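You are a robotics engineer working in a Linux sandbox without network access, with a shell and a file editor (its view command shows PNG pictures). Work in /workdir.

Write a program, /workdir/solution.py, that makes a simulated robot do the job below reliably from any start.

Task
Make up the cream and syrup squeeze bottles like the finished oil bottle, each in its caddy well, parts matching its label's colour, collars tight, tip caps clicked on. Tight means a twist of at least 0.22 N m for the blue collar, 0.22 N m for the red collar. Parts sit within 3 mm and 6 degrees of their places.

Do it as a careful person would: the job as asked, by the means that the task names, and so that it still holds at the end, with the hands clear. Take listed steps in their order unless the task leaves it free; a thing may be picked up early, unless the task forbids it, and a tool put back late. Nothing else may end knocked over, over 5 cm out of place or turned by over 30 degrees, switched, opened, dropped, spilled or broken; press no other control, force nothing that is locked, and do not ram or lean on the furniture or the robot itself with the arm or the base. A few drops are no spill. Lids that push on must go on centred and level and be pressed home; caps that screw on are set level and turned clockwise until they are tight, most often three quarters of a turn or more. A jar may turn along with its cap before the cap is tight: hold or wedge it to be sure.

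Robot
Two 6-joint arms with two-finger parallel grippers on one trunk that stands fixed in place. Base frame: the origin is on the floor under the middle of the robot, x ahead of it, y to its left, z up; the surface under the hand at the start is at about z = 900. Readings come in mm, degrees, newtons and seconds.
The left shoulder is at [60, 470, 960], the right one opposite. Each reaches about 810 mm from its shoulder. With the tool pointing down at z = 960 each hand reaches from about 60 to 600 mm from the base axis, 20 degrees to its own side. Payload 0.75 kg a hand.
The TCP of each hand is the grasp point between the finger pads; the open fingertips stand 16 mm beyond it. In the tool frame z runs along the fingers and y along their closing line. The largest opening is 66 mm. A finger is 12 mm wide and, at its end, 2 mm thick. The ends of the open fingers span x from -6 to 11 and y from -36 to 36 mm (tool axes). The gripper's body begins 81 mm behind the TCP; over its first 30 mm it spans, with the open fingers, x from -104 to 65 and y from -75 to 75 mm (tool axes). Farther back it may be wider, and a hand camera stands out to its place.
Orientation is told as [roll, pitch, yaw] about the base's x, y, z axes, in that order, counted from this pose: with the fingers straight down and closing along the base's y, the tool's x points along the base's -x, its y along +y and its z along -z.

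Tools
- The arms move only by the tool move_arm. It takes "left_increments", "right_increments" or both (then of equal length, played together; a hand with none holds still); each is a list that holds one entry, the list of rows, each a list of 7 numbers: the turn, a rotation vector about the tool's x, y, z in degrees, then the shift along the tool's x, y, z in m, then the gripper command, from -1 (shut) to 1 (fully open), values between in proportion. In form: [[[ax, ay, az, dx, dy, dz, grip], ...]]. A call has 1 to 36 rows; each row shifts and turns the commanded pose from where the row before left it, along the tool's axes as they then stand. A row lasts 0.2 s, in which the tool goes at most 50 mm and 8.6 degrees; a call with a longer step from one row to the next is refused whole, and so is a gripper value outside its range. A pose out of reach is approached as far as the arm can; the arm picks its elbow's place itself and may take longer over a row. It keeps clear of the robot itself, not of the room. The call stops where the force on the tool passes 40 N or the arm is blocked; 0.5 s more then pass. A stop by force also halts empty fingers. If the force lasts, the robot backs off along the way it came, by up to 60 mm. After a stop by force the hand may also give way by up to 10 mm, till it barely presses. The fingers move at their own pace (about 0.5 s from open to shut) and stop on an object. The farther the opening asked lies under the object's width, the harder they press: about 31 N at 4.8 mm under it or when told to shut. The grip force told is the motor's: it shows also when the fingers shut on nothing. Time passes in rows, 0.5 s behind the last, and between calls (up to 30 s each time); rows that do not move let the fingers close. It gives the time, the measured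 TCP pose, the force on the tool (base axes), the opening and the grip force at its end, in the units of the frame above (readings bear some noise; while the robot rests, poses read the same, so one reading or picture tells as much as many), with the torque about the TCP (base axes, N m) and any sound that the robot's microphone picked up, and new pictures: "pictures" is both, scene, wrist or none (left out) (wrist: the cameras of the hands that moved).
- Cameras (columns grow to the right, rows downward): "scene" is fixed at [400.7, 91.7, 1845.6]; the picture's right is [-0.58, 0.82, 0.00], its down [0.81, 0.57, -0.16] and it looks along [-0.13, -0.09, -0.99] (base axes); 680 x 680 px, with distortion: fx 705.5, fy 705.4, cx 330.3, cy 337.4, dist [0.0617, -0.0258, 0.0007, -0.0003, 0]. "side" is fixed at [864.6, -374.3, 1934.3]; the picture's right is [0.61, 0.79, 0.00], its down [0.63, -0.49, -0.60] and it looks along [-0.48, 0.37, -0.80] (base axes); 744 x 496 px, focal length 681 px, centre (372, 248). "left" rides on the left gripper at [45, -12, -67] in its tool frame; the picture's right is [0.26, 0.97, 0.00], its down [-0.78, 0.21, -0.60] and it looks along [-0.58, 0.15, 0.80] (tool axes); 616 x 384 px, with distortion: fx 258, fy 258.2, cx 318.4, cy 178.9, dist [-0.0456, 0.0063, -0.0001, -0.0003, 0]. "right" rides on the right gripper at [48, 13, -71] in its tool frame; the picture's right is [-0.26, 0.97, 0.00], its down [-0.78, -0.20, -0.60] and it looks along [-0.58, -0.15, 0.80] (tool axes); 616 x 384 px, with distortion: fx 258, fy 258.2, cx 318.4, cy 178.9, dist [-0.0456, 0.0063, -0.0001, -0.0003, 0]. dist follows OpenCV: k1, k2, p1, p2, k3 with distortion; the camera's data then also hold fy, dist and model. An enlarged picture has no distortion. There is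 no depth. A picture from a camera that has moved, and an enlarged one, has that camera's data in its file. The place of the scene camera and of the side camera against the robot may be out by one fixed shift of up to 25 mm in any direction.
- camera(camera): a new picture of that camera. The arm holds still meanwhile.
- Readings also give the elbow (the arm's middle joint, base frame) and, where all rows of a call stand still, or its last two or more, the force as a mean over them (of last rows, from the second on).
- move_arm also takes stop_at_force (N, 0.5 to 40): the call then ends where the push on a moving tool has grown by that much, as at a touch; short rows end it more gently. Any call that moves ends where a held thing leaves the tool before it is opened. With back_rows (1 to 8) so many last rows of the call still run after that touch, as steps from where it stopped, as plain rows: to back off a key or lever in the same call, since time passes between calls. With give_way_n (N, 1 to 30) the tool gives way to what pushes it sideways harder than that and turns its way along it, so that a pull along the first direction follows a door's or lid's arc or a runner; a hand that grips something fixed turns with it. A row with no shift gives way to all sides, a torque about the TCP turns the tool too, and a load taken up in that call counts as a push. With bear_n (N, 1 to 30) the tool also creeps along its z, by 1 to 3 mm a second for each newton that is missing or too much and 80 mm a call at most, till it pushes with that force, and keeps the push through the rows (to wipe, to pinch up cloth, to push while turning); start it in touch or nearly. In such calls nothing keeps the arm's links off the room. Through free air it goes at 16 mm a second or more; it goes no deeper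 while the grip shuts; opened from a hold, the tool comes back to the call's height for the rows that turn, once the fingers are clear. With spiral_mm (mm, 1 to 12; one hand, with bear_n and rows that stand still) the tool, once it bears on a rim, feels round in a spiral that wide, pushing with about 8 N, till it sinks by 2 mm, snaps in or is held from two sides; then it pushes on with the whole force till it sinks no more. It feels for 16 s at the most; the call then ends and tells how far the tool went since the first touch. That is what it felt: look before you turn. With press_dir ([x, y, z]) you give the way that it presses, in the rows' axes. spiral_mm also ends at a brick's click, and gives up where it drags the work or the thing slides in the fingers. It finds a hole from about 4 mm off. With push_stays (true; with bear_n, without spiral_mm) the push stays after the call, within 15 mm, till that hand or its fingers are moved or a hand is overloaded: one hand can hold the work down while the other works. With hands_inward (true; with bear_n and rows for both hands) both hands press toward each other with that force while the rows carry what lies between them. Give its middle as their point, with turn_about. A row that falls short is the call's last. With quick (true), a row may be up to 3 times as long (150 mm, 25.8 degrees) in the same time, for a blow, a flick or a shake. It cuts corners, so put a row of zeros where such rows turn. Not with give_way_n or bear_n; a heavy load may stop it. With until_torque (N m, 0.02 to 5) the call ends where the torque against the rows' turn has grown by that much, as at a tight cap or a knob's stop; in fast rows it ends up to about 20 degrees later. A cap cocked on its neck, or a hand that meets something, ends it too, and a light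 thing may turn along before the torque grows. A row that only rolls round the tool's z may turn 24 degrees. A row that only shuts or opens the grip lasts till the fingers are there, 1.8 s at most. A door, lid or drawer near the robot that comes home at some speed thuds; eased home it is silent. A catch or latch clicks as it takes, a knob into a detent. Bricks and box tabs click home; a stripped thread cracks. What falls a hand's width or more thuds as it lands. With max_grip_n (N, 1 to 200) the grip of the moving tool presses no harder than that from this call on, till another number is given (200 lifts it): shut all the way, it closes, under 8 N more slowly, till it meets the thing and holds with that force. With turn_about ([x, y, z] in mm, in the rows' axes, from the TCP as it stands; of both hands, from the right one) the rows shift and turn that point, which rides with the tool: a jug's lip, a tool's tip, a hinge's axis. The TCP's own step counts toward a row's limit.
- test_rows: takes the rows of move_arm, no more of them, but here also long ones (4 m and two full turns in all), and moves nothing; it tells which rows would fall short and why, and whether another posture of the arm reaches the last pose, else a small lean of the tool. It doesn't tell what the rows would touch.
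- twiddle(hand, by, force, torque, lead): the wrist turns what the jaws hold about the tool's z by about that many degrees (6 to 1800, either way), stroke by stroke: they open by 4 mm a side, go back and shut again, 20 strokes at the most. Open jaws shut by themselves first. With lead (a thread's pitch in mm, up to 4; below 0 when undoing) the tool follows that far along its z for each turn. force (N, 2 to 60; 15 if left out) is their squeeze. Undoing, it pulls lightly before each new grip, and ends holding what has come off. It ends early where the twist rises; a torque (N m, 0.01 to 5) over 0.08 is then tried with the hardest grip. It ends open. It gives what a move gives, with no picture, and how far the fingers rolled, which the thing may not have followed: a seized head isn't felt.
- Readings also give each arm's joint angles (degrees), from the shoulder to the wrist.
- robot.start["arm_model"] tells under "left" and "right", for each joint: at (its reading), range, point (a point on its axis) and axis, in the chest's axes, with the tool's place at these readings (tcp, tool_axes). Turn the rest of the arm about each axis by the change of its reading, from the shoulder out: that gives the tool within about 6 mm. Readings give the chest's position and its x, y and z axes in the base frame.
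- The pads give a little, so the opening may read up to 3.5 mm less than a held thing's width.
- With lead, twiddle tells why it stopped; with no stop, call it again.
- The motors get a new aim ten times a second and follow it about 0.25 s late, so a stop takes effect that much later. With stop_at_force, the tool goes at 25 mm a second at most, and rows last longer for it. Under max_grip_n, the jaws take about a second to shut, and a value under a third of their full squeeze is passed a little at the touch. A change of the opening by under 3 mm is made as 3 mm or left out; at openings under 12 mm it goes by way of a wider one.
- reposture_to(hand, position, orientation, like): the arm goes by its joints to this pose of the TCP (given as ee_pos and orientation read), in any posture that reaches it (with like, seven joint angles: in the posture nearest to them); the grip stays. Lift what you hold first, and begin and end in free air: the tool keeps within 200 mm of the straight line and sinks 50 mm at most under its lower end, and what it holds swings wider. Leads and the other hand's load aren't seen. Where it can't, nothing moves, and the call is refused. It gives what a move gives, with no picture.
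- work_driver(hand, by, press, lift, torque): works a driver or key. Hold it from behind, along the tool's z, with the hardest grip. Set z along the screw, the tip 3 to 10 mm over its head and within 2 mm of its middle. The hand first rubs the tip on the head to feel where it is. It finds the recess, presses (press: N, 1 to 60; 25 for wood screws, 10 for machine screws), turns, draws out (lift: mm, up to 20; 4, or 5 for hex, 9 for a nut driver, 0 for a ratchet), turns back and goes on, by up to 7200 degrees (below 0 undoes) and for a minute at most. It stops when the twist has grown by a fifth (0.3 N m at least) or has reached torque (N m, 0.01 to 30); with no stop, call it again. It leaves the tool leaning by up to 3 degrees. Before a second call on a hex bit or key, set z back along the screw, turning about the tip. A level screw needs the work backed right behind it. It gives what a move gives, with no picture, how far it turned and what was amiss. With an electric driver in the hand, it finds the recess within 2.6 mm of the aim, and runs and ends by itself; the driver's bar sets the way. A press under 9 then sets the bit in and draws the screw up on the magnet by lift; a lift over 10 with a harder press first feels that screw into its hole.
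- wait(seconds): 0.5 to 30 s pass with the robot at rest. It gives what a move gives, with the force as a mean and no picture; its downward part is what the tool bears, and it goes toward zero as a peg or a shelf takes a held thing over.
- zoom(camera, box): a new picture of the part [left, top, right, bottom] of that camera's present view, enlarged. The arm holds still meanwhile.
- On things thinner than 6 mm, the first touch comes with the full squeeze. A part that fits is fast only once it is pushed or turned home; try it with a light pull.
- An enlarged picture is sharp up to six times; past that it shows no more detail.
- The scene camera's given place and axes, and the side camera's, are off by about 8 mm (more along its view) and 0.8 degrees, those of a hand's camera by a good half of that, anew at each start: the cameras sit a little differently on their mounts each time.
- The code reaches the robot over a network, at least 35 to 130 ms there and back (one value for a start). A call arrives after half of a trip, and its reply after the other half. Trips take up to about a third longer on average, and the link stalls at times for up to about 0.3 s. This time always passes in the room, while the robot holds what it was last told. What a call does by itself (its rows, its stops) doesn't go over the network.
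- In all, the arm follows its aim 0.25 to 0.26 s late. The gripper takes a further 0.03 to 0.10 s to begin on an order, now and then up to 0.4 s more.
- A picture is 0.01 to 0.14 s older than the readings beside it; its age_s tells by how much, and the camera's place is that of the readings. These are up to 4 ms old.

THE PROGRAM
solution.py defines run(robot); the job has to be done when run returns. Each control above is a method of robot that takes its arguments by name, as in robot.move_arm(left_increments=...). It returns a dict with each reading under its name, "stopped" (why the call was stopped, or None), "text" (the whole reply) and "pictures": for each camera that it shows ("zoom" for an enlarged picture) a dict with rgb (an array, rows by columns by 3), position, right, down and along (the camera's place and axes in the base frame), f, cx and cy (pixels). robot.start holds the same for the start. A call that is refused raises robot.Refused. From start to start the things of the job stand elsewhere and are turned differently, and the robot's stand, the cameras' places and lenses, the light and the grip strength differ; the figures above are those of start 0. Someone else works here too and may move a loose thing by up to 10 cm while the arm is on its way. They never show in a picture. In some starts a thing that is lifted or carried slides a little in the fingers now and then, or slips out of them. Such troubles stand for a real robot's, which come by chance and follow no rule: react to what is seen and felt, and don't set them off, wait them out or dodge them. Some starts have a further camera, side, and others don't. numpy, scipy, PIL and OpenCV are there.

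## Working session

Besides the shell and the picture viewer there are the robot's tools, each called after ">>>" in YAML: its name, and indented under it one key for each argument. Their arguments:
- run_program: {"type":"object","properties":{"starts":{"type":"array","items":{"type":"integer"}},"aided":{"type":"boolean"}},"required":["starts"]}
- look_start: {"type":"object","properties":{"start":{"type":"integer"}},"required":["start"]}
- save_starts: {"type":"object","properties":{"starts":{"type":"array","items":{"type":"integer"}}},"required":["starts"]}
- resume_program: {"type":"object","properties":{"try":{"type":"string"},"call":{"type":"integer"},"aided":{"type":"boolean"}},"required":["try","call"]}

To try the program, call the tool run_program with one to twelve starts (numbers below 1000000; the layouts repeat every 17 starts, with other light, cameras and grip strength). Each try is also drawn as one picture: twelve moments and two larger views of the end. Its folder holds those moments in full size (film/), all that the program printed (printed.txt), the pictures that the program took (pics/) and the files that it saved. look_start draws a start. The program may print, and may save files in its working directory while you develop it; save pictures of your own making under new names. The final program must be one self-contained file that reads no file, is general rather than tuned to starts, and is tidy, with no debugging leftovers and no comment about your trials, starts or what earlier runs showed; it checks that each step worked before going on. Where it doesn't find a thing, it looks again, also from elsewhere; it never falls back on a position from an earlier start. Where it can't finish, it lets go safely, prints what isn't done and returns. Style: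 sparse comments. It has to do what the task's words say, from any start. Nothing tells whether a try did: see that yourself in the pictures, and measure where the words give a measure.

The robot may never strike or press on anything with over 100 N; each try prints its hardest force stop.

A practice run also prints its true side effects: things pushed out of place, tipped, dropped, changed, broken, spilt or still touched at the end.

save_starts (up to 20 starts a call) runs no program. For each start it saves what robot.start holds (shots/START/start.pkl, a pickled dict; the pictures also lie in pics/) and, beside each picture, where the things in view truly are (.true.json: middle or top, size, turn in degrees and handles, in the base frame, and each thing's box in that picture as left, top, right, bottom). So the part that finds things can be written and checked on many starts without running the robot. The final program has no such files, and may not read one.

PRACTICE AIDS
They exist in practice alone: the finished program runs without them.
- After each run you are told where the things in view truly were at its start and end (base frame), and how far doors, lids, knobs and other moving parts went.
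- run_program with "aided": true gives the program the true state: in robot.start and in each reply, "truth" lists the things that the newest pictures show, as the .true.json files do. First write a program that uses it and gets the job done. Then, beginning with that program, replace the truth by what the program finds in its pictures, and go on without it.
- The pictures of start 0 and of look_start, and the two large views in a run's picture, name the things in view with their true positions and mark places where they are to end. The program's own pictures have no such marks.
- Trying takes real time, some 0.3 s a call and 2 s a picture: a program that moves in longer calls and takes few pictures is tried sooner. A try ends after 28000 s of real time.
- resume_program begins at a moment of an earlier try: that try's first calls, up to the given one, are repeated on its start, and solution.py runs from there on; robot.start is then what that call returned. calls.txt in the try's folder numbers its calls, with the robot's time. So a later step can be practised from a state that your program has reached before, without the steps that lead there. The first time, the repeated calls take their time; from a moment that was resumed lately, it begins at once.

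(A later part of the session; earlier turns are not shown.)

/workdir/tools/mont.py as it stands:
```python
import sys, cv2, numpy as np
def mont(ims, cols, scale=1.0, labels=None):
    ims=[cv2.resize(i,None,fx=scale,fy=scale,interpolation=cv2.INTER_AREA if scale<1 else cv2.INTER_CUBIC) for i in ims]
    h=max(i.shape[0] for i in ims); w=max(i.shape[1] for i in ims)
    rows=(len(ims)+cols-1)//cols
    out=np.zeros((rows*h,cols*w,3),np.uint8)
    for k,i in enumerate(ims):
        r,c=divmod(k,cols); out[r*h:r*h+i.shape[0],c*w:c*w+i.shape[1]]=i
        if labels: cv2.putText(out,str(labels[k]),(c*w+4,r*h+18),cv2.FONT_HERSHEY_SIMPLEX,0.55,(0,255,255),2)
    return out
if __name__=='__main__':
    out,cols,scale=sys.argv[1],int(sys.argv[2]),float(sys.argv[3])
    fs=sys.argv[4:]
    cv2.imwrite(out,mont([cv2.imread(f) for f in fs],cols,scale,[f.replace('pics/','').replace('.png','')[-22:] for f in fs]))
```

View /workdir/view/f404.png

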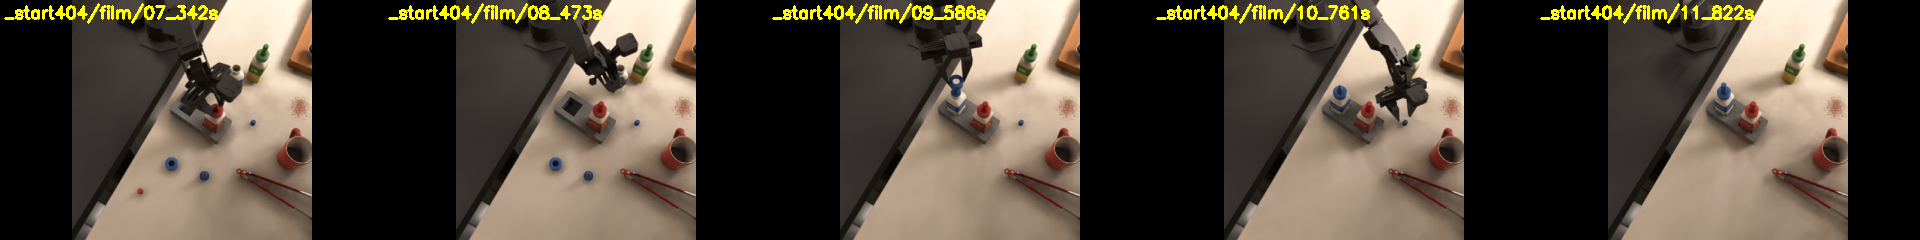

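>>> run_program:
  starts: [412,413,414,415,416,417,418,419,420,421,422,423]
  aided: false

```text
start 412: the program ran to its end; ended at 922 s after 539 calls; force stops 0; side effects: none; picture: runs/030_start412/film.png
truly, at the start (base frame, mm): stone caddy middle [465.0, 70.0, 918.0], turned 104.0 degrees; cream squeeze bottle middle [429.0, 327.0, 962.0], turned 106.0 degrees; blue nozzle middle [371.0, 228.0, 925.0], turned 81.0 degrees; syrup squeeze bottle middle [364.0, -109.0, 962.0], turned 158.0 degrees; red nozzle middle [501.0, -152.0, 925.0], turned 57.0 degrees; blue collar middle [339.0, 21.0, 908.0], turned -105.0 degrees; blue tip cap middle [342.0, 274.0, 909.0], turned -61.0 degrees; red collar middle [492.0, -78.0, 908.0], turned 41.0 degrees; red tip cap middle [434.0, -102.0, 909.0], turned -160.0 degrees; finished oil bottle middle [515.0, 292.0, 985.0], turned -96.0 degrees; top baking cabinet drawer middle [527.0, -220.0, 779.0], slid to 0.0 (shut 0.0, open 475.0)
truly, at the end (base frame, mm): stone caddy middle [465.0, 70.0, 918.0], turned 104.0 degrees; cream squeeze bottle middle [476.0, 23.0, 970.0], turned 15.0 degrees; blue nozzle middle [476.0, 23.0, 1048.0], turned 59.0 degrees; syrup squeeze bottle middle [454.0, 116.0, 970.0], turned 104.0 degrees; red nozzle middle [454.0, 116.0, 1048.0], turned 58.0 degrees; blue collar middle [476.0, 23.0, 1029.0], turned -80.0 degrees; blue tip cap middle [476.0, 23.0, 1069.0], turned -48.0 degrees; red collar middle [454.0, 116.0, 1029.0], turned 18.0 degrees; red tip cap middle [454.0, 116.0, 1069.0], turned -179.0 degrees; finished oil bottle middle [515.0, 292.0, 985.0], turned -96.0 degrees
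truly, parts that move: top baking cabinet drawer slides from 0 (shut) to 475 (open) mm: 0 at the start, 0 to 0 on the way, 0 at the end; toaster oven temperature dial turns from 0 (shut) to 270 (open) degrees: 0 at the start, 0 to 0 on the way, 0 at the end; toaster oven door turns from 0 (shut) to 88 (open) degrees: -0 at the start, -0 to -0 on the way, -0 at the end; dial turns from 0 (shut) to 355 (open) degrees: 0 at the start, 0 to 0 on the way, 0 at the end; right crockery cupboard door turns from 0 (shut) to 108 (open) degrees: 0 at the start, 0 to 0 on the way, 0 at the end
Trouble: the blue nozzle does not show where it should.
Both bottles are made up.

start 413: the program ran to its end; ended at 804 s after 520 calls; force stops 0; side effects: none; picture: runs/030_start413/film.png
truly, at the start (base frame, mm): stone caddy middle [531.0, 139.0, 918.0], turned 168.0 degrees; cream squeeze bottle middle [546.0, 297.0, 962.0], turned -105.0 degrees; blue nozzle middle [407.0, 22.0, 925.0], turned -21.0 degrees; syrup squeeze bottle middle [455.0, -108.0, 962.0], turned -72.0 degrees; red nozzle middle [391.0, 296.0, 925.0], turned 176.0 degrees; blue collar middle [485.0, 382.0, 908.0], turned 25.0 degrees; blue tip cap middle [378.0, 81.0, 909.0], turned 166.0 degrees; red collar middle [568.0, -12.0, 908.0], turned 63.0 degrees; red tip cap middle [430.0, 230.0, 909.0], turned 68.0 degrees; finished oil bottle middle [565.0, 392.0, 985.0], turned -96.0 degrees
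truly, at the end (base frame, mm): stone caddy middle [530.0, 139.0, 918.0], turned 167.0 degrees; cream squeeze bottle middle [578.0, 128.0, 970.0], turned -101.0 degrees; blue nozzle middle [577.0, 128.0, 1048.0], turned 1.0 degrees; syrup squeeze bottle middle [483.0, 150.0, 970.0], turned -12.0 degrees; red nozzle middle [483.0, 150.0, 1048.0], turned -165.0 degrees; blue collar middle [578.0, 128.0, 1029.0], turned 14.0 degrees; blue tip cap middle [577.0, 128.0, 1069.0], turned -153.0 degrees; red collar middle [483.0, 150.0, 1029.0], turned 22.0 degrees; red tip cap middle [483.0, 150.0, 1069.0], turned 65.0 degrees; finished oil bottle middle [565.0, 392.0, 985.0], turned -96.0 degrees
truly, parts that move: dial turns from 0 (shut) to 355 (open) degrees: 0 at the start, 0 to 0 on the way, 0 at the end; top baking cabinet drawer slides from 0 (shut) to 475 (open) mm: 0 at the start, 0 to 0 on the way, 0 at the end; toaster oven door turns from 0 (shut) to 88 (open) degrees: -0 at the start, -0 to -0 on the way, -0 at the end; second baking cabinet drawer slides from 0 (shut) to 475 (open) mm: 0 at the start, 0 to 0 on the way, 0 at the end; right crockery cupboard door turns from 0 (shut) to 108 (open) degrees: 0 at the start, 0 to 0 on the way, 0 at the end; third baking cabinet drawer slides from 0 (shut) to 475 (open) mm: 0 at the start, 0 to 0 on the way, 0 at the end
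Both bottles are made up.

start 414: the program ran to its end; ended at 906 s after 527 calls; force stops 0; side effects: none; picture: runs/030_start414/film.png
truly, at the start (base frame, mm): stone caddy middle [477.0, 99.0, 918.0], turned 162.0 degrees; cream squeeze bottle middle [387.0, 309.0, 962.0], turned -119.0 degrees; blue nozzle middle [485.0, 232.0, 925.0], turned 64.0 degrees; syrup squeeze bottle middle [467.0, -294.0, 962.0], turned -86.0 degrees; red nozzle middle [481.0, -111.0, 925.0], turned 49.0 degrees; blue collar middle [437.0, -51.0, 908.0], turned -73.0 degrees; blue tip cap middle [336.0, 187.0, 909.0], turned -101.0 degrees; red collar middle [534.0, -40.0, 908.0], turned -82.0 degrees; red tip cap middle [400.0, 207.0, 909.0], turned 57.0 degrees; finished oil bottle middle [515.0, 292.0, 985.0], turned -96.0 degrees; steel vanilla cup middle [665.0, 432.0, 953.0], turned -90.0 degrees
truly, at the end (base frame, mm): stone caddy middle [477.0, 99.0, 918.0], turned 162.0 degrees; cream squeeze bottle middle [522.0, 85.0, 970.0], turned -107.0 degrees; blue nozzle middle [523.0, 84.0, 1048.0], turned 19.0 degrees; syrup squeeze bottle middle [432.0, 114.0, 970.0], turned -17.0 degrees; red nozzle middle [432.0, 114.0, 1048.0], turned 71.0 degrees; blue collar middle [522.0, 85.0, 1029.0], turned -69.0 degrees; blue tip cap middle [523.0, 85.0, 1070.0], turned -118.0 degrees; red collar middle [432.0, 114.0, 1029.0], turned -88.0 degrees; red tip cap middle [432.0, 114.0, 1069.0], turned 59.0 degrees; finished oil bottle middle [515.0, 292.0, 985.0], turned -96.0 degrees
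truly, parts that move: top baking cabinet drawer slides from 0 (shut) to 475 (open) mm: 0 at the start, 0 to 0 on the way, 0 at the end; toaster oven temperature dial turns from 0 (shut) to 270 (open) degrees: 0 at the start, 0 to 0 on the way, 0 at the end; toaster oven door turns from 0 (shut) to 88 (open) degrees: -0 at the start, -0 to -0 on the way, -0 at the end; dial turns from 0 (shut) to 355 (open) degrees: 0 at the start, 0 to 0 on the way, 0 at the end; second baking cabinet drawer slides from 0 (shut) to 475 (open) mm: 0 at the start, 0 to 0 on the way, 0 at the end; right crockery cupboard door turns from 0 (shut) to 108 (open) degrees: 0 at the start, 0 to 0 on the way, 0 at the end; toaster oven timer dial turns from 0 (shut) to 270 (open) degrees: 0 at the start, 0 to 0 on the way, 0 at the end
Both bottles are made up.

start 415: the program ran to its end; ended at 946 s after 530 calls; force stops 0; side effects: none; picture: runs/030_start415/film.png
truly, at the start (base frame, mm): stone caddy middle [416.0, -7.0, 918.0], turned -2.0 degrees; cream squeeze bottle middle [335.0, 170.0, 962.0], turned 165.0 degrees; blue nozzle middle [315.0, -182.0, 925.0], turned 123.0 degrees; syrup squeeze bottle middle [506.0, -321.0, 962.0], turned 152.0 degrees; red nozzle middle [446.0, -222.0, 925.0], turned -29.0 degrees; blue collar middle [414.0, 121.0, 908.0], turned -22.0 degrees; blue tip cap middle [336.0, 85.0, 909.0], turned -155.0 degrees; red collar middle [383.0, -125.0, 908.0], turned 145.0 degrees; red tip cap middle [413.0, -298.0, 909.0], turned 32.0 degrees; finished oil bottle middle [465.0, 192.0, 985.0], turned -96.0 degrees; mug middle [660.0, -10.0, 947.0], turned 110.0 degrees; top baking cabinet drawer middle [477.0, -320.0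, 779.0], slid to 0.0 (shut 0.0, open 475.0)
truly, at the end (base frame, mm): stone caddy middle [416.0, -6.0, 918.0], turned -3.0 degrees; cream squeeze bottle middle [368.0, -4.0, 970.0], turned 87.0 degrees; blue nozzle middle [368.0, -3.0, 1048.0], turned 124.0 degrees; syrup squeeze bottle middle [464.0, -8.0, 970.0], turned 178.0 degrees; red nozzle middle [464.0, -8.0, 1048.0], turned -18.0 degrees; blue collar middle [368.0, -4.0, 1029.0], turned -83.0 degrees; blue tip cap middle [368.0, -3.0, 1069.0], turned -133.0 degrees; red collar middle [464.0, -8.0, 1029.0], turned 63.0 degrees; red tip cap middle [464.0, -8.0, 1069.0], turned 79.0 degrees; finished oil bottle middle [465.0, 192.0, 985.0], turned -96.0 degrees; cinnamon stick middle [603.0, 487.0, 942.0], turned -148.0 degrees
truly, parts that move: top baking cabinet drawer slides from 0 (shut) to 475 (open) mm: 0 at the start, 0 to 0 on the way, 0 at the end; toaster oven door turns from 0 (shut) to 88 (open) degrees: -0 at the start, -0 to -0 on the way, -0 at the end; toaster oven temperature dial turns from 0 (shut) to 270 (open) degrees: 0 at the start, 0 to 0 on the way, 0 at the end; dial turns from 0 (shut) to 355 (open) degrees: 0 at the start, 0 to 0 on the way, 0 at the end; second baking cabinet drawer slides from 0 (shut) to 475 (open) mm: 0 at the start, 0 to 0 on the way, 0 at the end; right crockery cupboard door turns from 0 (shut) to 108 (open) degrees: 0 at the start, 0 to 0 on the way, 0 at the end
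Both bottles are made up.

start 416: the program ran to its end; ended at 860 s after 494 calls; force stops 0; side effects: none; picture: runs/030_start416/film.png
truly, at the start (base frame, mm): stone caddy middle [445.0, 30.0, 918.0], turned -90.0 degrees; cream squeeze bottle middle [330.0, 44.0, 962.0], turned -127.0 degrees; blue nozzle middle [488.0, 205.0, 925.0], turned -10.0 degrees; syrup squeeze bottle middle [475.0, -134.0, 962.0], turned 134.0 degrees; red nozzle middle [398.0, 170.0, 925.0], turned -4.0 degrees; blue collar middle [340.0, 125.0, 908.0], turned 79.0 degrees; blue tip cap middle [304.0, 231.0, 909.0], turned 101.0 degrees; red collar middle [334.0, -80.0, 908.0], turned 46.0 degrees; red tip cap middle [400.0, -155.0, 909.0], turned 147.0 degrees; finished oil bottle middle [465.0, 292.0, 985.0], turned -96.0 degrees; mug middle [660.0, 90.0, 947.0], turned 110.0 degrees; steel vanilla cup middle [615.0, 432.0, 953.0], turned -90.0 degrees; top baking cabinet drawer middle [477.0, -220.0, 779.0], slid to 0.0 (shut 0.0, open 475.0); tongs middle [686.0, -20.0, 915.0], turned 0.0 degrees
truly, at the end (base frame, mm): stone caddy middle [445.0, 30.0, 918.0], turned -90.0 degrees; cream squeeze bottle middle [446.0, 78.0, 970.0], turned 179.0 degrees; blue nozzle middle [446.0, 79.0, 1048.0], turned -6.0 degrees; syrup squeeze bottle middle [445.0, -18.0, 970.0], turned -179.0 degrees; red nozzle middle [445.0, -18.0, 1048.0], turned -24.0 degrees; blue collar middle [446.0, 78.0, 1029.0], turned 45.0 degrees; blue tip cap middle [446.0, 79.0, 1070.0], turned 100.0 degrees; red collar middle [445.0, -18.0, 1029.0], turned 53.0 degrees; red tip cap middle [445.0, -18.0, 1069.0], turned 128.0 degrees; finished oil bottle middle [465.0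, 292.0, 985.0], turned -96.0 degrees; steel vanilla cup middle [615.0, 432.0, 953.0], turned -90.0 degrees
truly, parts that move: top baking cabinet drawer slides from 0 (shut) to 475 (open) mm: 0 at the start, 0 to 0 on the way, 0 at the end; toaster oven temperature dial turns from 0 (shut) to 270 (open) degrees: 0 at the start, 0 to 0 on the way, 0 at the end; toaster oven door turns from 0 (shut) to 88 (open) degrees: -0 at the start, -0 to -0 on the way, -0 at the end; dial turns from 0 (shut) to 355 (open) degrees: 0 at the start, 0 to 0 on the way, 0 at the end; right crockery cupboard door turns from 0 (shut) to 108 (open) degrees: 0 at the start, 0 to 0 on the way, 0 at the end
Trouble: the way to the blue nozzle has changed.
Both bottles are made up.

start 417: the program ran to its end; ended at 869 s after 505 calls; force stops 0; side effects: none; picture: runs/030_start417/film.png
truly, at the start (base frame, mm): stone caddy middle [470.0, 37.0, 918.0], turned -95.0 degrees; cream squeeze bottle middle [378.0, 201.0, 962.0], turned 129.0 degrees; blue nozzle middle [380.0, 7.0, 925.0], turned 93.0 degrees; syrup squeeze bottle middle [345.0, -56.0, 962.0], turned -53.0 degrees; red nozzle middle [308.0, 259.0, 925.0], turned 1.0 degrees; blue collar middle [519.0, 229.0, 908.0], turned 9.0 degrees; blue tip cap middle [379.0, 124.0, 909.0], turned -117.0 degrees; red collar middle [313.0, 94.0, 908.0], turned -148.0 degrees; red tip cap middle [458.0, -171.0, 909.0], turned 109.0 degrees; finished oil bottle middle [465.0, 342.0, 985.0], turned -96.0 degrees; top baking cabinet drawer middle [477.0, -170.0, 779.0], slid to 0.0 (shut 0.0, open 475.0); mug middle [660.0, 140.0, 947.0], turned 110.0 degrees
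truly, at the end (base frame, mm): stone caddy middle [470.0, 37.0, 918.0], turned -95.0 degrees; cream squeeze bottle middle [474.0, 85.0, 970.0], turned 176.0 degrees; blue nozzle middle [474.0, 85.0, 1048.0], turned 113.0 degrees; syrup squeeze bottle middle [466.0, -11.0, 970.0], turned -4.0 degrees; red nozzle middle [465.0, -11.0, 1048.0], turned 16.0 degrees; blue collar middle [474.0, 85.0, 1029.0], turned -54.0 degrees; blue tip cap middle [474.0, 85.0, 1069.0], turned -89.0 degrees; red collar middle [466.0, -11.0, 1029.0], turned -165.0 degrees; red tip cap middle [465.0, -11.0, 1069.0], turned 145.0 degrees; finished oil bottle middle [465.0, 342.0, 985.0], turned -96.0 degrees; steel vanilla cup middle [615.0, 482.0, 953.0], turned -90.0 degrees
truly, parts that move: top baking cabinet drawer slides from 0 (shut) to 475 (open) mm: 0 at the start, 0 to 0 on the way, 0 at the end; toaster oven temperature dial turns from 0 (shut) to 270 (open) degrees: 0 at the start, 0 to 0 on the way, 0 at the end; toaster oven timer dial turns from 0 (shut) to 270 (open) degrees: 0 at the start, 0 to 0 on the way, 0 at the end; toaster oven door turns from 0 (shut) to 88 (open) degrees: -0 at the start, -0 to -0 on the way, -0 at the end; dial turns from 0 (shut) to 355 (open) degrees: 0 at the start, 0 to 0 on the way, 0 at the end; second baking cabinet drawer slides from 0 (shut) to 475 (open) mm: 0 at the start, 0 to 0 on the way, 0 at the end
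Trouble: the blue nozzle does not show where it should.
Both bottles are made up.

start 418: the program ran to its end; ended at 909 s after 557 calls; force stops 0; side effects: none; picture: runs/030_start418/film.png
truly, at the start (base frame, mm): stone caddy middle [445.0, 30.0, 918.0], turned -90.0 degrees; cream squeeze bottle middle [518.0, -103.0, 962.0], turned 1.0 degrees; blue nozzle middle [521.0, -210.0, 925.0], turned 130.0 degrees; syrup squeeze bottle middle [347.0, -128.0, 962.0], turned -103.0 degrees; red nozzle middle [451.0, -126.0, 925.0], turned 155.0 degrees; blue collar middle [529.0, 97.0, 908.0], turned -69.0 degrees; blue tip cap middle [438.0, 170.0, 909.0], turned -75.0 degrees; red collar middle [284.0, -17.0, 908.0], turned 106.0 degrees; red tip cap middle [350.0, -25.0, 909.0], turned -18.0 degrees; finished oil bottle middle [465.0, 292.0, 985.0], turned -96.0 degrees; top baking cabinet drawer middle [477.0, -220.0, 779.0], slid to 0.0 (shut 0.0, open 475.0); mug middle [660.0, 90.0, 947.0], turned 110.0 degrees; tongs middle [686.0, -20.0, 915.0], turned 0.0 degrees
truly, at the end (base frame, mm): stone caddy middle [445.0, 30.0, 918.0], turned -90.0 degrees; cream squeeze bottle middle [445.0, 78.0, 970.0], turned 1.0 degrees; blue nozzle middle [445.0, 79.0, 1048.0], turned 141.0 degrees; syrup squeeze bottle middle [445.0, -18.0, 970.0], turned -89.0 degrees; red nozzle middle [446.0, -18.0, 1048.0], turned 170.0 degrees; blue collar middle [445.0, 78.0, 1029.0], turned -135.0 degrees; blue tip cap middle [445.0, 79.0, 1069.0], turned -94.0 degrees; red collar middle [445.0, -18.0, 1029.0], turned 57.0 degrees; red tip cap middle [446.0, -18.0, 1069.0], turned -38.0 degrees; finished oil bottle middle [465.0, 292.0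, 985.0], turned -96.0 degrees; steel vanilla cup middle [615.0, 432.0, 953.0], turned -90.0 degrees
truly, parts that move: top baking cabinet drawer slides from 0 (shut) to 475 (open) mm: 0 at the start, 0 to 0 on the way, 0 at the end; toaster oven temperature dial turns from 0 (shut) to 270 (open) degrees: 0 at the start, 0 to 0 on the way, 0 at the end; toaster oven door turns from 0 (shut) to 88 (open) degrees: -0 at the start, -0 to -0 on the way, -0 at the end; toaster oven timer dial turns from 0 (shut) to 270 (open) degrees: 0 at the start, 0 to 0 on the way, 0 at the end; dial turns from 0 (shut) to 355 (open) degrees: 0 at the start, 0 to 0 on the way, 0 at the end
Both bottles are made up.

start 419: the program ran to its end; ended at 909 s after 545 calls; force stops 0; side effects: none; picture: runs/030_start419/film.png
truly, at the start (base frame, mm): stone caddy middle [511.0, -60.0, 918.0], turned 73.0 degrees; cream squeeze bottle middle [570.0, 107.0, 962.0], turned -17.0 degrees; blue nozzle middle [479.0, -288.0, 925.0], turned 80.0 degrees; syrup squeeze bottle middle [428.0, -210.0, 962.0], turned -90.0 degrees; red nozzle middle [371.0, -151.0, 925.0], turned 97.0 degrees; blue collar middle [385.0, 134.0, 908.0], turned 142.0 degrees; blue tip cap middle [392.0, -9.0, 909.0], turned -69.0 degrees; red collar middle [393.0, -319.0, 908.0], turned -149.0 degrees; red tip cap middle [541.0, -210.0, 909.0], turned 121.0 degrees; cinnamon stick middle [653.0, 487.0, 942.0], turned -148.0 degrees; finished oil bottle middle [515.0, 192.0, 985.0], turned -96.0 degrees; steel vanilla cup middle [665.0, 332.0, 953.0], turned -90.0 degrees; top baking cabinet drawer middle [527.0, -320.0, 779.0], slid to 0.0 (shut 0.0, open 475.0)
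truly, at the end (base frame, mm): stone caddy middle [511.0, -60.0, 918.0], turned 73.0 degrees; cream squeeze bottle middle [497.0, -106.0, 970.0], turned -17.0 degrees; blue nozzle middle [497.0, -106.0, 1048.0], turned 100.0 degrees; syrup squeeze bottle middle [526.0, -14.0, 970.0], turned -15.0 degrees; red nozzle middle [525.0, -14.0, 1048.0], turned 74.0 degrees; blue collar middle [497.0, -106.0, 1029.0], turned 108.0 degrees; blue tip cap middle [497.0, -106.0, 1069.0], turned -83.0 degrees; red collar middle [526.0, -14.0, 1029.0], turned -160.0 degrees; red tip cap middle [525.0, -14.0, 1069.0], turned 160.0 degrees; finished oil bottle middle [515.0, 192.0, 985.0], turned -96.0 degrees
truly, parts that move: top baking cabinet drawer slides from 0 (shut) to 475 (open) mm: 0 at the start, 0 to 0 on the way, 0 at the end; toaster oven door turns from 0 (shut) to 88 (open) degrees: -0 at the start, -0 to -0 on the way, -0 at the end; dial turns from 0 (shut) to 355 (open) degrees: 0 at the start, 0 to 0 on the way, 0 at the end
Both bottles are made up.

start 420: the program ran to its end; ended at 1031 s after 569 calls; force stops 0; side effects: none; picture: runs/030_start420/film.png
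truly, at the start (base frame, mm): stone caddy middle [422.0, -1.0, 918.0], turned 172.0 degrees; cream squeeze bottle middle [517.0, 103.0, 962.0], turned -84.0 degrees; blue nozzle middle [337.0, 204.0, 925.0], turned 115.0 degrees; syrup squeeze bottle middle [421.0, -217.0, 962.0], turned -176.0 degrees; red nozzle middle [295.0, -176.0, 925.0], turned -57.0 degrees; blue collar middle [361.0, 136.0, 908.0], turned -66.0 degrees; blue tip cap middle [414.0, 97.0, 909.0], turned 113.0 degrees; red collar middle [454.0, -140.0, 908.0], turned 141.0 degrees; red tip cap middle [317.0, -262.0, 909.0], turned 8.0 degrees; finished oil bottle middle [465.0, 242.0, 985.0], turned -96.0 degrees; top baking cabinet drawer middle [477.0, -270.0, 779.0], slid to 0.0 (shut 0.0, open 475.0); mug middle [660.0, 40.0, 947.0], turned 110.0 degrees
truly, at the end (base frame, mm): stone caddy middle [422.0, -1.0, 918.0], turned 172.0 degrees; cream squeeze bottle middle [470.0, -8.0, 970.0], turned -97.0 degrees; blue nozzle middle [470.0, -7.0, 1048.0], turned 100.0 degrees; syrup squeeze bottle middle [374.0, 6.0, 970.0], turned -98.0 degrees; red nozzle middle [374.0, 5.0, 1048.0], turned -44.0 degrees; blue collar middle [470.0, -8.0, 1029.0], turned -106.0 degrees; blue tip cap middle [470.0, -7.0, 1069.0], turned 87.0 degrees; red collar middle [374.0, 6.0, 1029.0], turned 132.0 degrees; red tip cap middle [374.0, 5.0, 1069.0], turned 50.0 degrees; finished oil bottle middle [465.0, 242.0, 985.0], turned -96.0 degrees; cinnamon stick middle [603.0, 537.0, 942.0], turned -148.0 degrees
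truly, parts that move: top baking cabinet drawer slides from 0 (shut) to 475 (open) mm: 0 at the start, 0 to 0 on the way, 0 at the end; toaster oven door turns from 0 (shut) to 88 (open) degrees: -0 at the start, -0 to -0 on the way, -0 at the end; toaster oven temperature dial turns from 0 (shut) to 270 (open) degrees: 0 at the start, 0 to 0 on the way, 0 at the end; toaster oven timer dial turns from 0 (shut) to 270 (open) degrees: 0 at the start, 0 to 0 on the way, 0 at the end; dial turns from 0 (shut) to 355 (open) degrees: 0 at the start, 0 to 0 on the way, 0 at the end; second baking cabinet drawer slides from 0 (shut) to 475 (open) mm: 0 at the start, 0 to 0 on the way, 0 at the end; right crockery cupboard door turns from 0 (shut) to 108 (open) degrees: 0 at the start, 0 to 0 on the way, 0 at the end; third baking cabinet drawer slides from 0 (shut) to 475 (open) mm: 0 at the start, 0 to 0 on the way, 0 at the end
Trouble: the way to the blue nozzle has changed.
Both bottles are made up.

start 421: the program ran to its end; ended at 896 s after 528 calls; force stops 0; side effects: none; picture: runs/030_start421/film.png
truly, at the start (base frame, mm): stone caddy middle [370.0, 168.0, 918.0], turned -9.0 degrees; cream squeeze bottle middle [413.0, 315.0, 962.0], turned 48.0 degrees; blue nozzle middle [462.0, 8.0, 925.0], turned -83.0 degrees; syrup squeeze bottle middle [306.0, -184.0, 962.0], turned 5.0 degrees; red nozzle middle [404.0, -149.0, 925.0], turned -20.0 degrees; blue collar middle [359.0, -4.0, 908.0], turned 85.0 degrees; blue tip cap middle [526.0, 229.0, 909.0], turned -45.0 degrees; red collar middle [362.0, 67.0, 908.0], turned -106.0 degrees; red tip cap middle [316.0, -115.0, 909.0], turned -20.0 degrees; finished oil bottle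 middle [465.0, 392.0, 985.0], turned -96.0 degrees; top baking cabinet drawer middle [477.0, -120.0, 779.0], slid to 0.0 (shut 0.0, open 475.0); mug middle [660.0, 190.0, 947.0], turned 110.0 degrees
truly, at the end (base frame, mm): stone caddy middle [370.0, 168.0, 918.0], turned -9.0 degrees; cream squeeze bottle middle [323.0, 176.0, 970.0], turned -8.0 degrees; blue nozzle middle [323.0, 176.0, 1048.0], turned -70.0 degrees; syrup squeeze bottle middle [418.0, 160.0, 970.0], turned 81.0 degrees; red nozzle middle [418.0, 160.0, 1048.0], turned 6.0 degrees; blue collar middle [323.0, 176.0, 1029.0], turned 92.0 degrees; blue tip cap middle [323.0, 176.0, 1069.0], turned -57.0 degrees; red collar middle [418.0, 160.0, 1029.0], turned -164.0 degrees; red tip cap middle [418.0, 160.0, 1069.0], turned 6.0 degrees; finished oil bottle middle [465.0, 392.0, 985.0], turned -96.0 degrees; steel vanilla cup middle [615.0, 532.0, 953.0], turned -90.0 degrees
truly, parts that move: top baking cabinet drawer slides from 0 (shut) to 475 (open) mm: 0 at the start, 0 to 0 on the way, 0 at the end; toaster oven temperature dial turns from 0 (shut) to 270 (open) degrees: 0 at the start, 0 to 0 on the way, 0 at the end; toaster oven timer dial turns from 0 (shut) to 270 (open) degrees: 0 at the start, 0 to 0 on the way, 0 at the end; toaster oven door turns from 0 (shut) to 88 (open) degrees: -0 at the start, -0 to -0 on the way, -0 at the end; dial turns from 0 (shut) to 355 (open) degrees: 0 at the start, 0 to 0 on the way, 0 at the end; second baking cabinet drawer slides from 0 (shut) to 475 (open) mm: 0 at the start, 0 to 0 on the way, 0 at the end
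Trouble: the way to the blue collar has changed.
Both bottles are made up.

start 422: the program ran to its end; ended at 855 s after 537 calls; force stops 0; side effects: none; picture: runs/030_start422/film.png
truly, at the start (base frame, mm): stone caddy middle [401.0, -188.0, 918.0], turned -82.0 degrees; cream squeeze bottle middle [356.0, -22.0, 962.0], turned 107.0 degrees; blue nozzle middle [295.0, -90.0, 925.0], turned 63.0 degrees; syrup squeeze bottle middle [336.0, -465.0, 962.0], turned 80.0 degrees; red nozzle middle [420.0, 2.0, 925.0], turned 160.0 degrees; blue collar middle [394.0, 97.0, 908.0], turned -13.0 degrees; blue tip cap middle [292.0, 66.0, 909.0], turned 94.0 degrees; red collar middle [281.0, -198.0, 908.0], turned 67.0 degrees; red tip cap middle [358.0, -364.0, 909.0], turned 11.0 degrees; cinnamon stick middle [603.0, 387.0, 942.0], turned -148.0 degrees
truly, at the end (base frame, mm): stone caddy middle [400.0, -188.0, 918.0], turned -82.0 degrees; cream squeeze bottle middle [393.0, -141.0, 970.0], turned 98.0 degrees; blue nozzle middle [393.0, -141.0, 1048.0], turned 35.0 degrees; syrup squeeze bottle middle [407.0, -236.0, 970.0], turned 98.0 degrees; red nozzle middle [407.0, -236.0, 1048.0], turned 132.0 degrees; blue collar middle [393.0, -141.0, 1029.0], turned -40.0 degrees; blue tip cap middle [393.0, -141.0, 1069.0], turned 121.0 degrees; red collar middle [407.0, -236.0, 1029.0], turned 12.0 degrees; red tip cap middle [407.0, -236.0, 1069.0], turned 25.0 degrees; cinnamon stick middle [603.0, 387.0, 942.0], turned -148.0 degrees
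truly, parts that move: top baking cabinet drawer slides from 0 (shut) to 475 (open) mm: 0 at the start, 0 to 0 on the way, 0 at the end; toaster oven door turns from 0 (shut) to 88 (open) degrees: -0 at the start, -0 to -0 on the way, -0 at the end; dial turns from 0 (shut) to 355 (open) degrees: 0 at the start, 0 to 0 on the way, 0 at the end; right crockery cupboard door turns from 0 (shut) to 108 (open) degrees: 0 at the start, 0 to 0 on the way, 0 at the end
Trouble: the way to the blue cap has changed.
Trouble: the way to the blue cap has changed.
Both bottles are made up.

start 423: the program ran to its end; ended at 917 s after 544 calls; force stops 0; side effects: none; picture: runs/030_start423/film.png
truly, at the start (base frame, mm): stone caddy middle [430.0, -5.0, 918.0], turned -97.0 degrees; cream squeeze bottle middle [325.0, -80.0, 962.0], turned 125.0 degrees; blue nozzle middle [530.0, 201.0, 925.0], turned -120.0 degrees; syrup squeeze bottle middle [496.0, -219.0, 962.0], turned -178.0 degrees; red nozzle middle [303.0, -167.0, 925.0], turned 38.0 degrees; blue collar middle [404.0, 199.0, 908.0], turned -37.0 degrees; blue tip cap middle [283.0, 143.0, 909.0], turned -82.0 degrees; red collar middle [326.0, -242.0, 908.0], turned -16.0 degrees; red tip cap middle [513.0, 66.0, 909.0], turned -35.0 degrees; finished oil bottle middle [465.0, 292.0, 985.0], turned -96.0 degrees; top baking cabinet drawer middle [477.0, -220.0, 779.0], slid to 0.0 (shut 0.0, open 475.0); mug middle [660.0, 90.0, 947.0], turned 110.0 degrees
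truly, at the end (base frame, mm): stone caddy middle [430.0, -5.0, 918.0], turned -97.0 degrees; cream squeeze bottle middle [436.0, 43.0, 970.0], turned 84.0 degrees; blue nozzle middle [436.0, 43.0, 1048.0], turned 148.0 degrees; syrup squeeze bottle middle [424.0, -52.0, 970.0], turned 173.0 degrees; red nozzle middle [424.0, -52.0, 1048.0], turned 45.0 degrees; blue collar middle [436.0, 43.0, 1029.0], turned -82.0 degrees; blue tip cap middle [436.0, 43.0, 1069.0], turned -43.0 degrees; red collar middle [424.0, -52.0, 1029.0], turned 4.0 degrees; red tip cap middle [424.0, -52.0, 1069.0], turned -76.0 degrees; finished oil bottle middle [465.0, 292.0, 985.0], turned -96.0 degrees
truly, parts that move: top baking cabinet drawer slides from 0 (shut) to 475 (open) mm: 0 at the start, 0 to 0 on the way, 0 at the end; toaster oven temperature dial turns from 0 (shut) to 270 (open) degrees: 0 at the start, 0 to 0 on the way, 0 at the end; toaster oven door turns from 0 (shut) to 88 (open) degrees: -0 at the start, -0 to -0 on the way, -0 at the end; toaster oven timer dial turns from 0 (shut) to 270 (open) degrees: 0 at the start, 0 to 0 on the way, 0 at the end; second baking cabinet drawer slides from 0 (shut) to 475 (open) mm: 0 at the start, 0 to 0 on the way, 0 at the end; dial turns from 0 (shut) to 355 (open) degrees: 0 at the start, 0 to 0 on the way, 0 at the end
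Both bottles are made up.
```

```bash
cd /workdir && cp solution.py bak/final_solution.py && for s in 414 416; do echo == $s; python - <<E
import re,glob,os
L=[l.split() for l in open('runs/030_start$s/calls.txt') if l[0].isdigit()]
out=[];t0=0
for n,t,_,k in [l[:4] for l in L]:
    out.append((int(n),float(t)-t0,k)); t0=float(t)
run=[]
for i,(n,d,k) in enumerate(out):
    if k=='move_arm': run.append((n,round(d,1)))
    else:
        if len(run)>=9: print(run[0][0],run[-1][0],' '.join(str(d) for _,d in run))
        run=[]
E
done; ls runs/030_start414/film runs/030_start416/film | tr '\n' ' '
python tools/mont.py view/t030.png 8 0.42 $(for s in 412 416 417 420 421 422; do ls runs/030_start$s/film/*.png | sed -n '4,10p;12p'; done)
```

```text
== 414
135 143 1.7 1.3 1.5 1.5 1.4 1.5 1.4 1.5 3.9
145 153 1.6 1.2 1.5 1.7 1.6 1.7 1.6 1.1 3.9
155 163 1.7 1.1 1.0 1.7 1.6 1.7 1.6 1.1 3.9
165 173 1.6 1.1 1.7 1.6 1.7 1.6 1.7 1.1 3.9
202 213 1.7 1.5 1.8 1.7 1.7 1.0 1.2 1.0 1.0 1.1 0.8 3.9
215 228 1.7 1.7 1.1 1.0 1.3 1.0 1.1 1.0 1.0 1.2 1.0 1.1 1.0 2.3
383 392 1.9 1.0 1.3 1.4 1.5 1.4 1.5 1.4 1.5 3.9
448 463 2.0 1.6 1.8 1.6 1.0 1.1 1.0 1.1 1.0 1.3 1.0 1.0 1.1 1.0 1.1 3.9
465 476 2.1 1.5 1.1 1.0 1.0 1.1 1.0 1.1 1.0 1.1 1.2 2.1
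511 521 2.2 1.3 1.0 1.1 1.0 1.1 1.0 1.1 1.4 1.2 1.7
== 416
141 149 1.7 1.2 1.5 1.4 1.5 1.4 1.5 1.4 4.0
205 216 1.7 1.6 1.6 1.7 1.6 1.1 1.0 1.1 1.0 1.0 1.1 3.9
218 230 1.9 1.1 1.0 1.1 1.0 1.0 1.0 1.1 1.0 1.1 1.0 1.3 1.4
358 366 2.6 1.3 1.4 1.5 1.4 1.5 1.4 1.4 3.9
431 443 2.6 1.6 1.0 1.0 1.1 1.0 1.1 1.0 1.0 1.2 1.0 1.5 1.0
478 488 2.3 1.2 1.1 1.0 1.1 1.0 1.0 1.1 1.4 1.2 1.7
runs/030_start414/film: 00_0s.png 01_38s.png 02_65s.png 03_114s.png 04_163s.png 05_233s.png 06_289s.png 07_401s.png 08_551s.png 09_722s.png 10_802s.png 11_906s.png  runs/030_start416/film: 00_0s.png 01_32s.png 02_59s.png 03_102s.png 04_158s.png 05_212s.png 06_296s.png 07_366s.png 08_505s.png 09_691s.png 10_770s.png 11_860s.png 
```

View /workdir/view/t030.png

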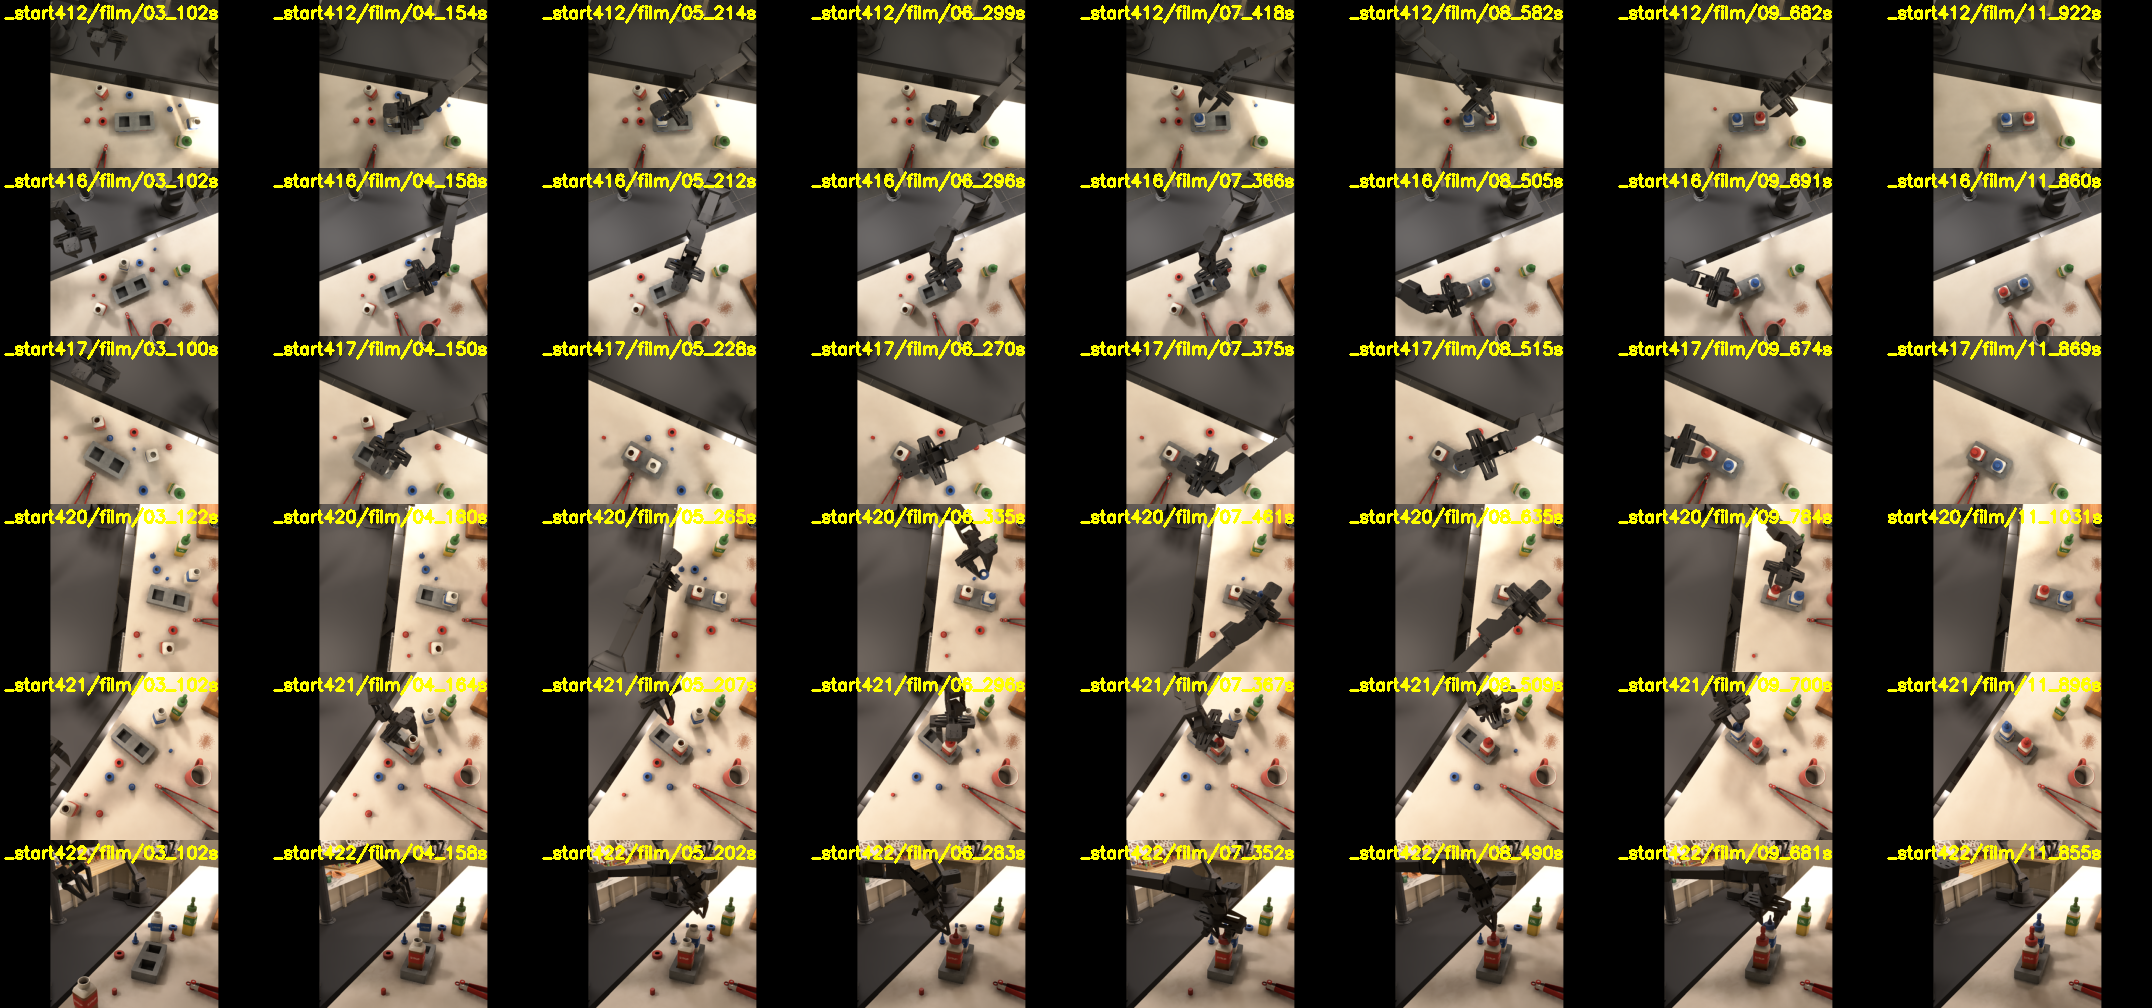

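```bash
cd /workdir && for s in 414 416; do echo == $s; python - <<E
L=[l.split() for l in open('runs/030_start$s/calls.txt') if l[0].isdigit()]
t0=0;o=[]
for n,t,_,k in [l[:4] for l in L]:
    if 228<=int(n)<=290: o.append(f'{n}:{k[0]}{float(t)-t0:.1f}')
    t0=float(t)
print(' '.join(o))
E
done; python tools/mont.py view/t414.png 6 0.5 runs/030_start414/film/0[4-9]*.png runs/030_start416/film/0[4-9]*.png
```

```text
== 414
228:m2.3 229:c0.1 230:m1.9 231:m1.3 232:m1.6 233:m1.2 234:m7.7 235:c0.1 236:m4.1 237:c0.1 238:m2.2 239:m1.3 240:m1.0 241:m1.0 242:m2.1 243:c0.1 244:m5.5 245:c0.1 246:m4.2 247:c0.1 248:m2.0 249:c0.2 250:m1.5 251:m1.0 252:m1.3 253:m1.2 254:m1.3 255:c0.1 256:m1.7 257:m1.2 258:m1.7 259:c0.1 260:m8.7 261:m3.9 262:c0.1 263:m3.4 264:c0.1 265:m1.9 266:m1.3 267:m1.0 268:m1.5 269:m2.1 270:c0.1 271:m8.2 272:c0.1 273:m5.4 274:c0.2 275:m1.7 276:c0.2 277:m1.5 278:m1.1 279:m1.4 280:m1.3 281:m1.0 282:m1.5 283:m1.2 284:c0.2 285:m2.1 286:m1.3 287:m1.6 288:c0.2 289:m9.6 290:m1.8
== 416
228:m1.0 229:m1.3 230:m1.4 231:c0.1 232:m1.8 233:m1.2 234:m1.7 235:m1.0 236:m6.9 237:c0.2 238:m3.7 239:c0.1 240:m2.1 241:m1.3 242:m1.0 243:m1.1 244:m2.0 245:c0.1 246:m5.7 247:c0.1 248:m3.6 249:c0.2 250:m1.6 251:c0.1 252:m1.7 253:m1.0 254:m1.4 255:m1.3 256:m1.2 257:c0.2 258:m1.9 259:m1.2 260:m1.7 261:c0.1 262:m8.7 263:m5.7 264:c0.2 265:m3.3 266:c0.1 267:m2.2 268:m1.2 269:m1.1 270:m1.5 271:m2.1 272:c0.1 273:m5.5 274:c0.1 275:m4.4 276:c0.1 277:m2.0 278:c0.1 279:m2.0 280:m1.0 281:m1.3 282:m1.2 283:m1.0 284:m1.1 285:m1.4 286:m1.3 287:c0.1 288:m2.4 289:m1.2 290:m1.7
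```

View /workdir/view/t414.png

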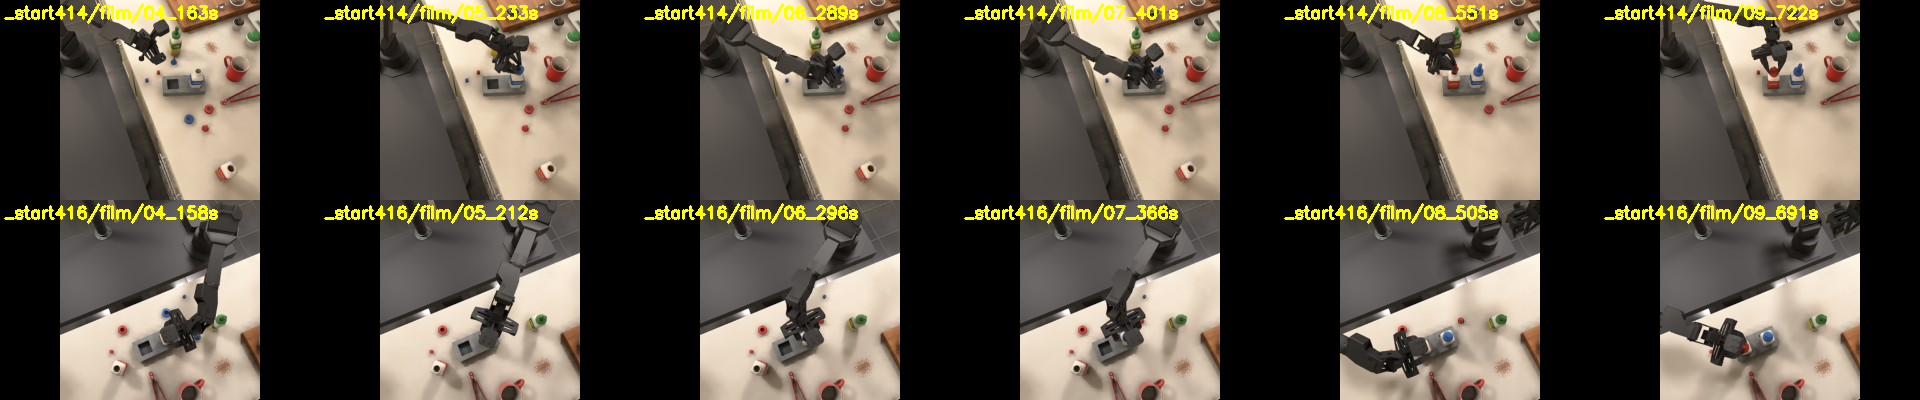

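```bash
cd /workdir && cat > solution.py <<'E'
import numpy as np
from scipy.spatial.transform import Rotation
def run(robot):
    s=robot.start
    print([l for l in s['text'].split('\n') if 'heard' in l])
    side=max(('left','right'),key=lambda k:s[k+'_gripper_force'])
    print(side,s[side+'_grip_width'],s[side+'_ee_pos'],s[side+'_ft_force'])
    R=Rotation.from_euler('xyz',s[side+'_orientation'],degrees=True).as_matrix()@np.diag([-1.,1,-1])
    up=R.T@[0,0,0.004]
    for k in range(2):
        r=robot.move_arm(**{side+'_increments':[[[0,0,0,*up,-1]]*4]})
        print(r[side+'_ee_pos'],r[side+'_ft_force'],r[side+'_grip_width'],[l for l in r['text'].split('\n') if 'heard' in l])
E
```

```text
(no output)
```

>>> resume_program:
  try: "030_start414"
  call: 254

```text
start 414: the program ran to its end; ended at 445 s after 2 calls; force stops 0; side effects: cream tip is still touched; picture: runs/031_start414/film.png
truly, at the start (base frame, mm): stone caddy middle [477.0, 99.0, 918.0], turned 162.0 degrees; cream squeeze bottle middle [387.0, 309.0, 962.0], turned -119.0 degrees; blue nozzle middle [485.0, 232.0, 925.0], turned 64.0 degrees; syrup squeeze bottle middle [467.0, -294.0, 962.0], turned -86.0 degrees; red nozzle middle [481.0, -111.0, 925.0], turned 49.0 degrees; blue collar middle [437.0, -51.0, 908.0], turned -73.0 degrees; blue tip cap middle [336.0, 187.0, 909.0], turned -101.0 degrees; red collar middle [534.0, -40.0, 908.0], turned -82.0 degrees; red tip cap middle [400.0, 207.0, 909.0], turned 57.0 degrees; finished oil bottle middle [515.0, 292.0, 985.0], turned -96.0 degrees; steel vanilla cup middle [665.0, 432.0, 953.0], turned -90.0 degrees
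truly, at the end (base frame, mm): stone caddy middle [477.0, 99.0, 918.0], turned 162.0 degrees; cream squeeze bottle middle [522.0, 85.0, 970.0], turned -107.0 degrees; blue nozzle middle [523.0, 85.0, 1048.0], turned 19.0 degrees; syrup squeeze bottle middle [467.0, -294.0, 962.0], turned -86.0 degrees; red nozzle middle [481.0, -111.0, 925.0], turned 49.0 degrees; blue collar middle [522.0, 85.0, 1029.0], turned -69.0 degrees; blue tip cap middle [521.0, 86.0, 1106.0], turned -119.0 degrees; red collar middle [534.0, -40.0, 908.0], turned -82.0 degrees; red tip cap middle [400.0, 207.0, 909.0], turned 57.0 degrees; finished oil bottle middle [515.0, 292.0, 985.0], turned -96.0 degrees; mug middle [710.0, 90.0, 947.0], turned 110.0 degrees; tongs middle [736.0, -20.0, 915.0], turned 0.0 degrees; steel vanilla cup middle [665.0, 432.0, 953.0], turned -90.0 degrees; dial middle [875.0, 205.0, 948.0], turned to 0.0 degrees (shut 0.0, open 355.0); kitchen timer middle [875.0, 205.0, 917.0], turned -90.0 degrees; steel peppercorn cup middle [855.0, 310.0, 923.0], turned -90.0 degrees
truly, parts that move: top baking cabinet drawer slides from 0 (shut) to 475 (open) mm: 0 at the start, 0 to 0 on the way, 0 at the end; toaster oven temperature dial turns from 0 (shut) to 270 (open) degrees: 0 at the start, 0 to 0 on the way, 0 at the end; toaster oven door turns from 0 (shut) to 88 (open) degrees: -0 at the start, -0 to -0 on the way, -0 at the end; dial turns from 0 (shut) to 355 (open) degrees: 0 at the start, 0 to 0 on the way, 0 at the end; second baking cabinet drawer slides from 0 (shut) to 475 (open) mm: 0 at the start, 0 to 0 on the way, 0 at the end; right crockery cupboard door turns from 0 (shut) to 108 (open) degrees: 0 at the start, 0 to 0 on the way, 0 at the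 end
[]
left 13.8 [520.1, 86.7, 1078.1] [10.8, -9.0, 5.8]
[518.7, 86.1, 1091.9] [-3.5, 1.9, -5.1] 13.8 []
[517.9, 87.6, 1113.9] [-5.5, 3.7, -6.3] 13.8 []
```

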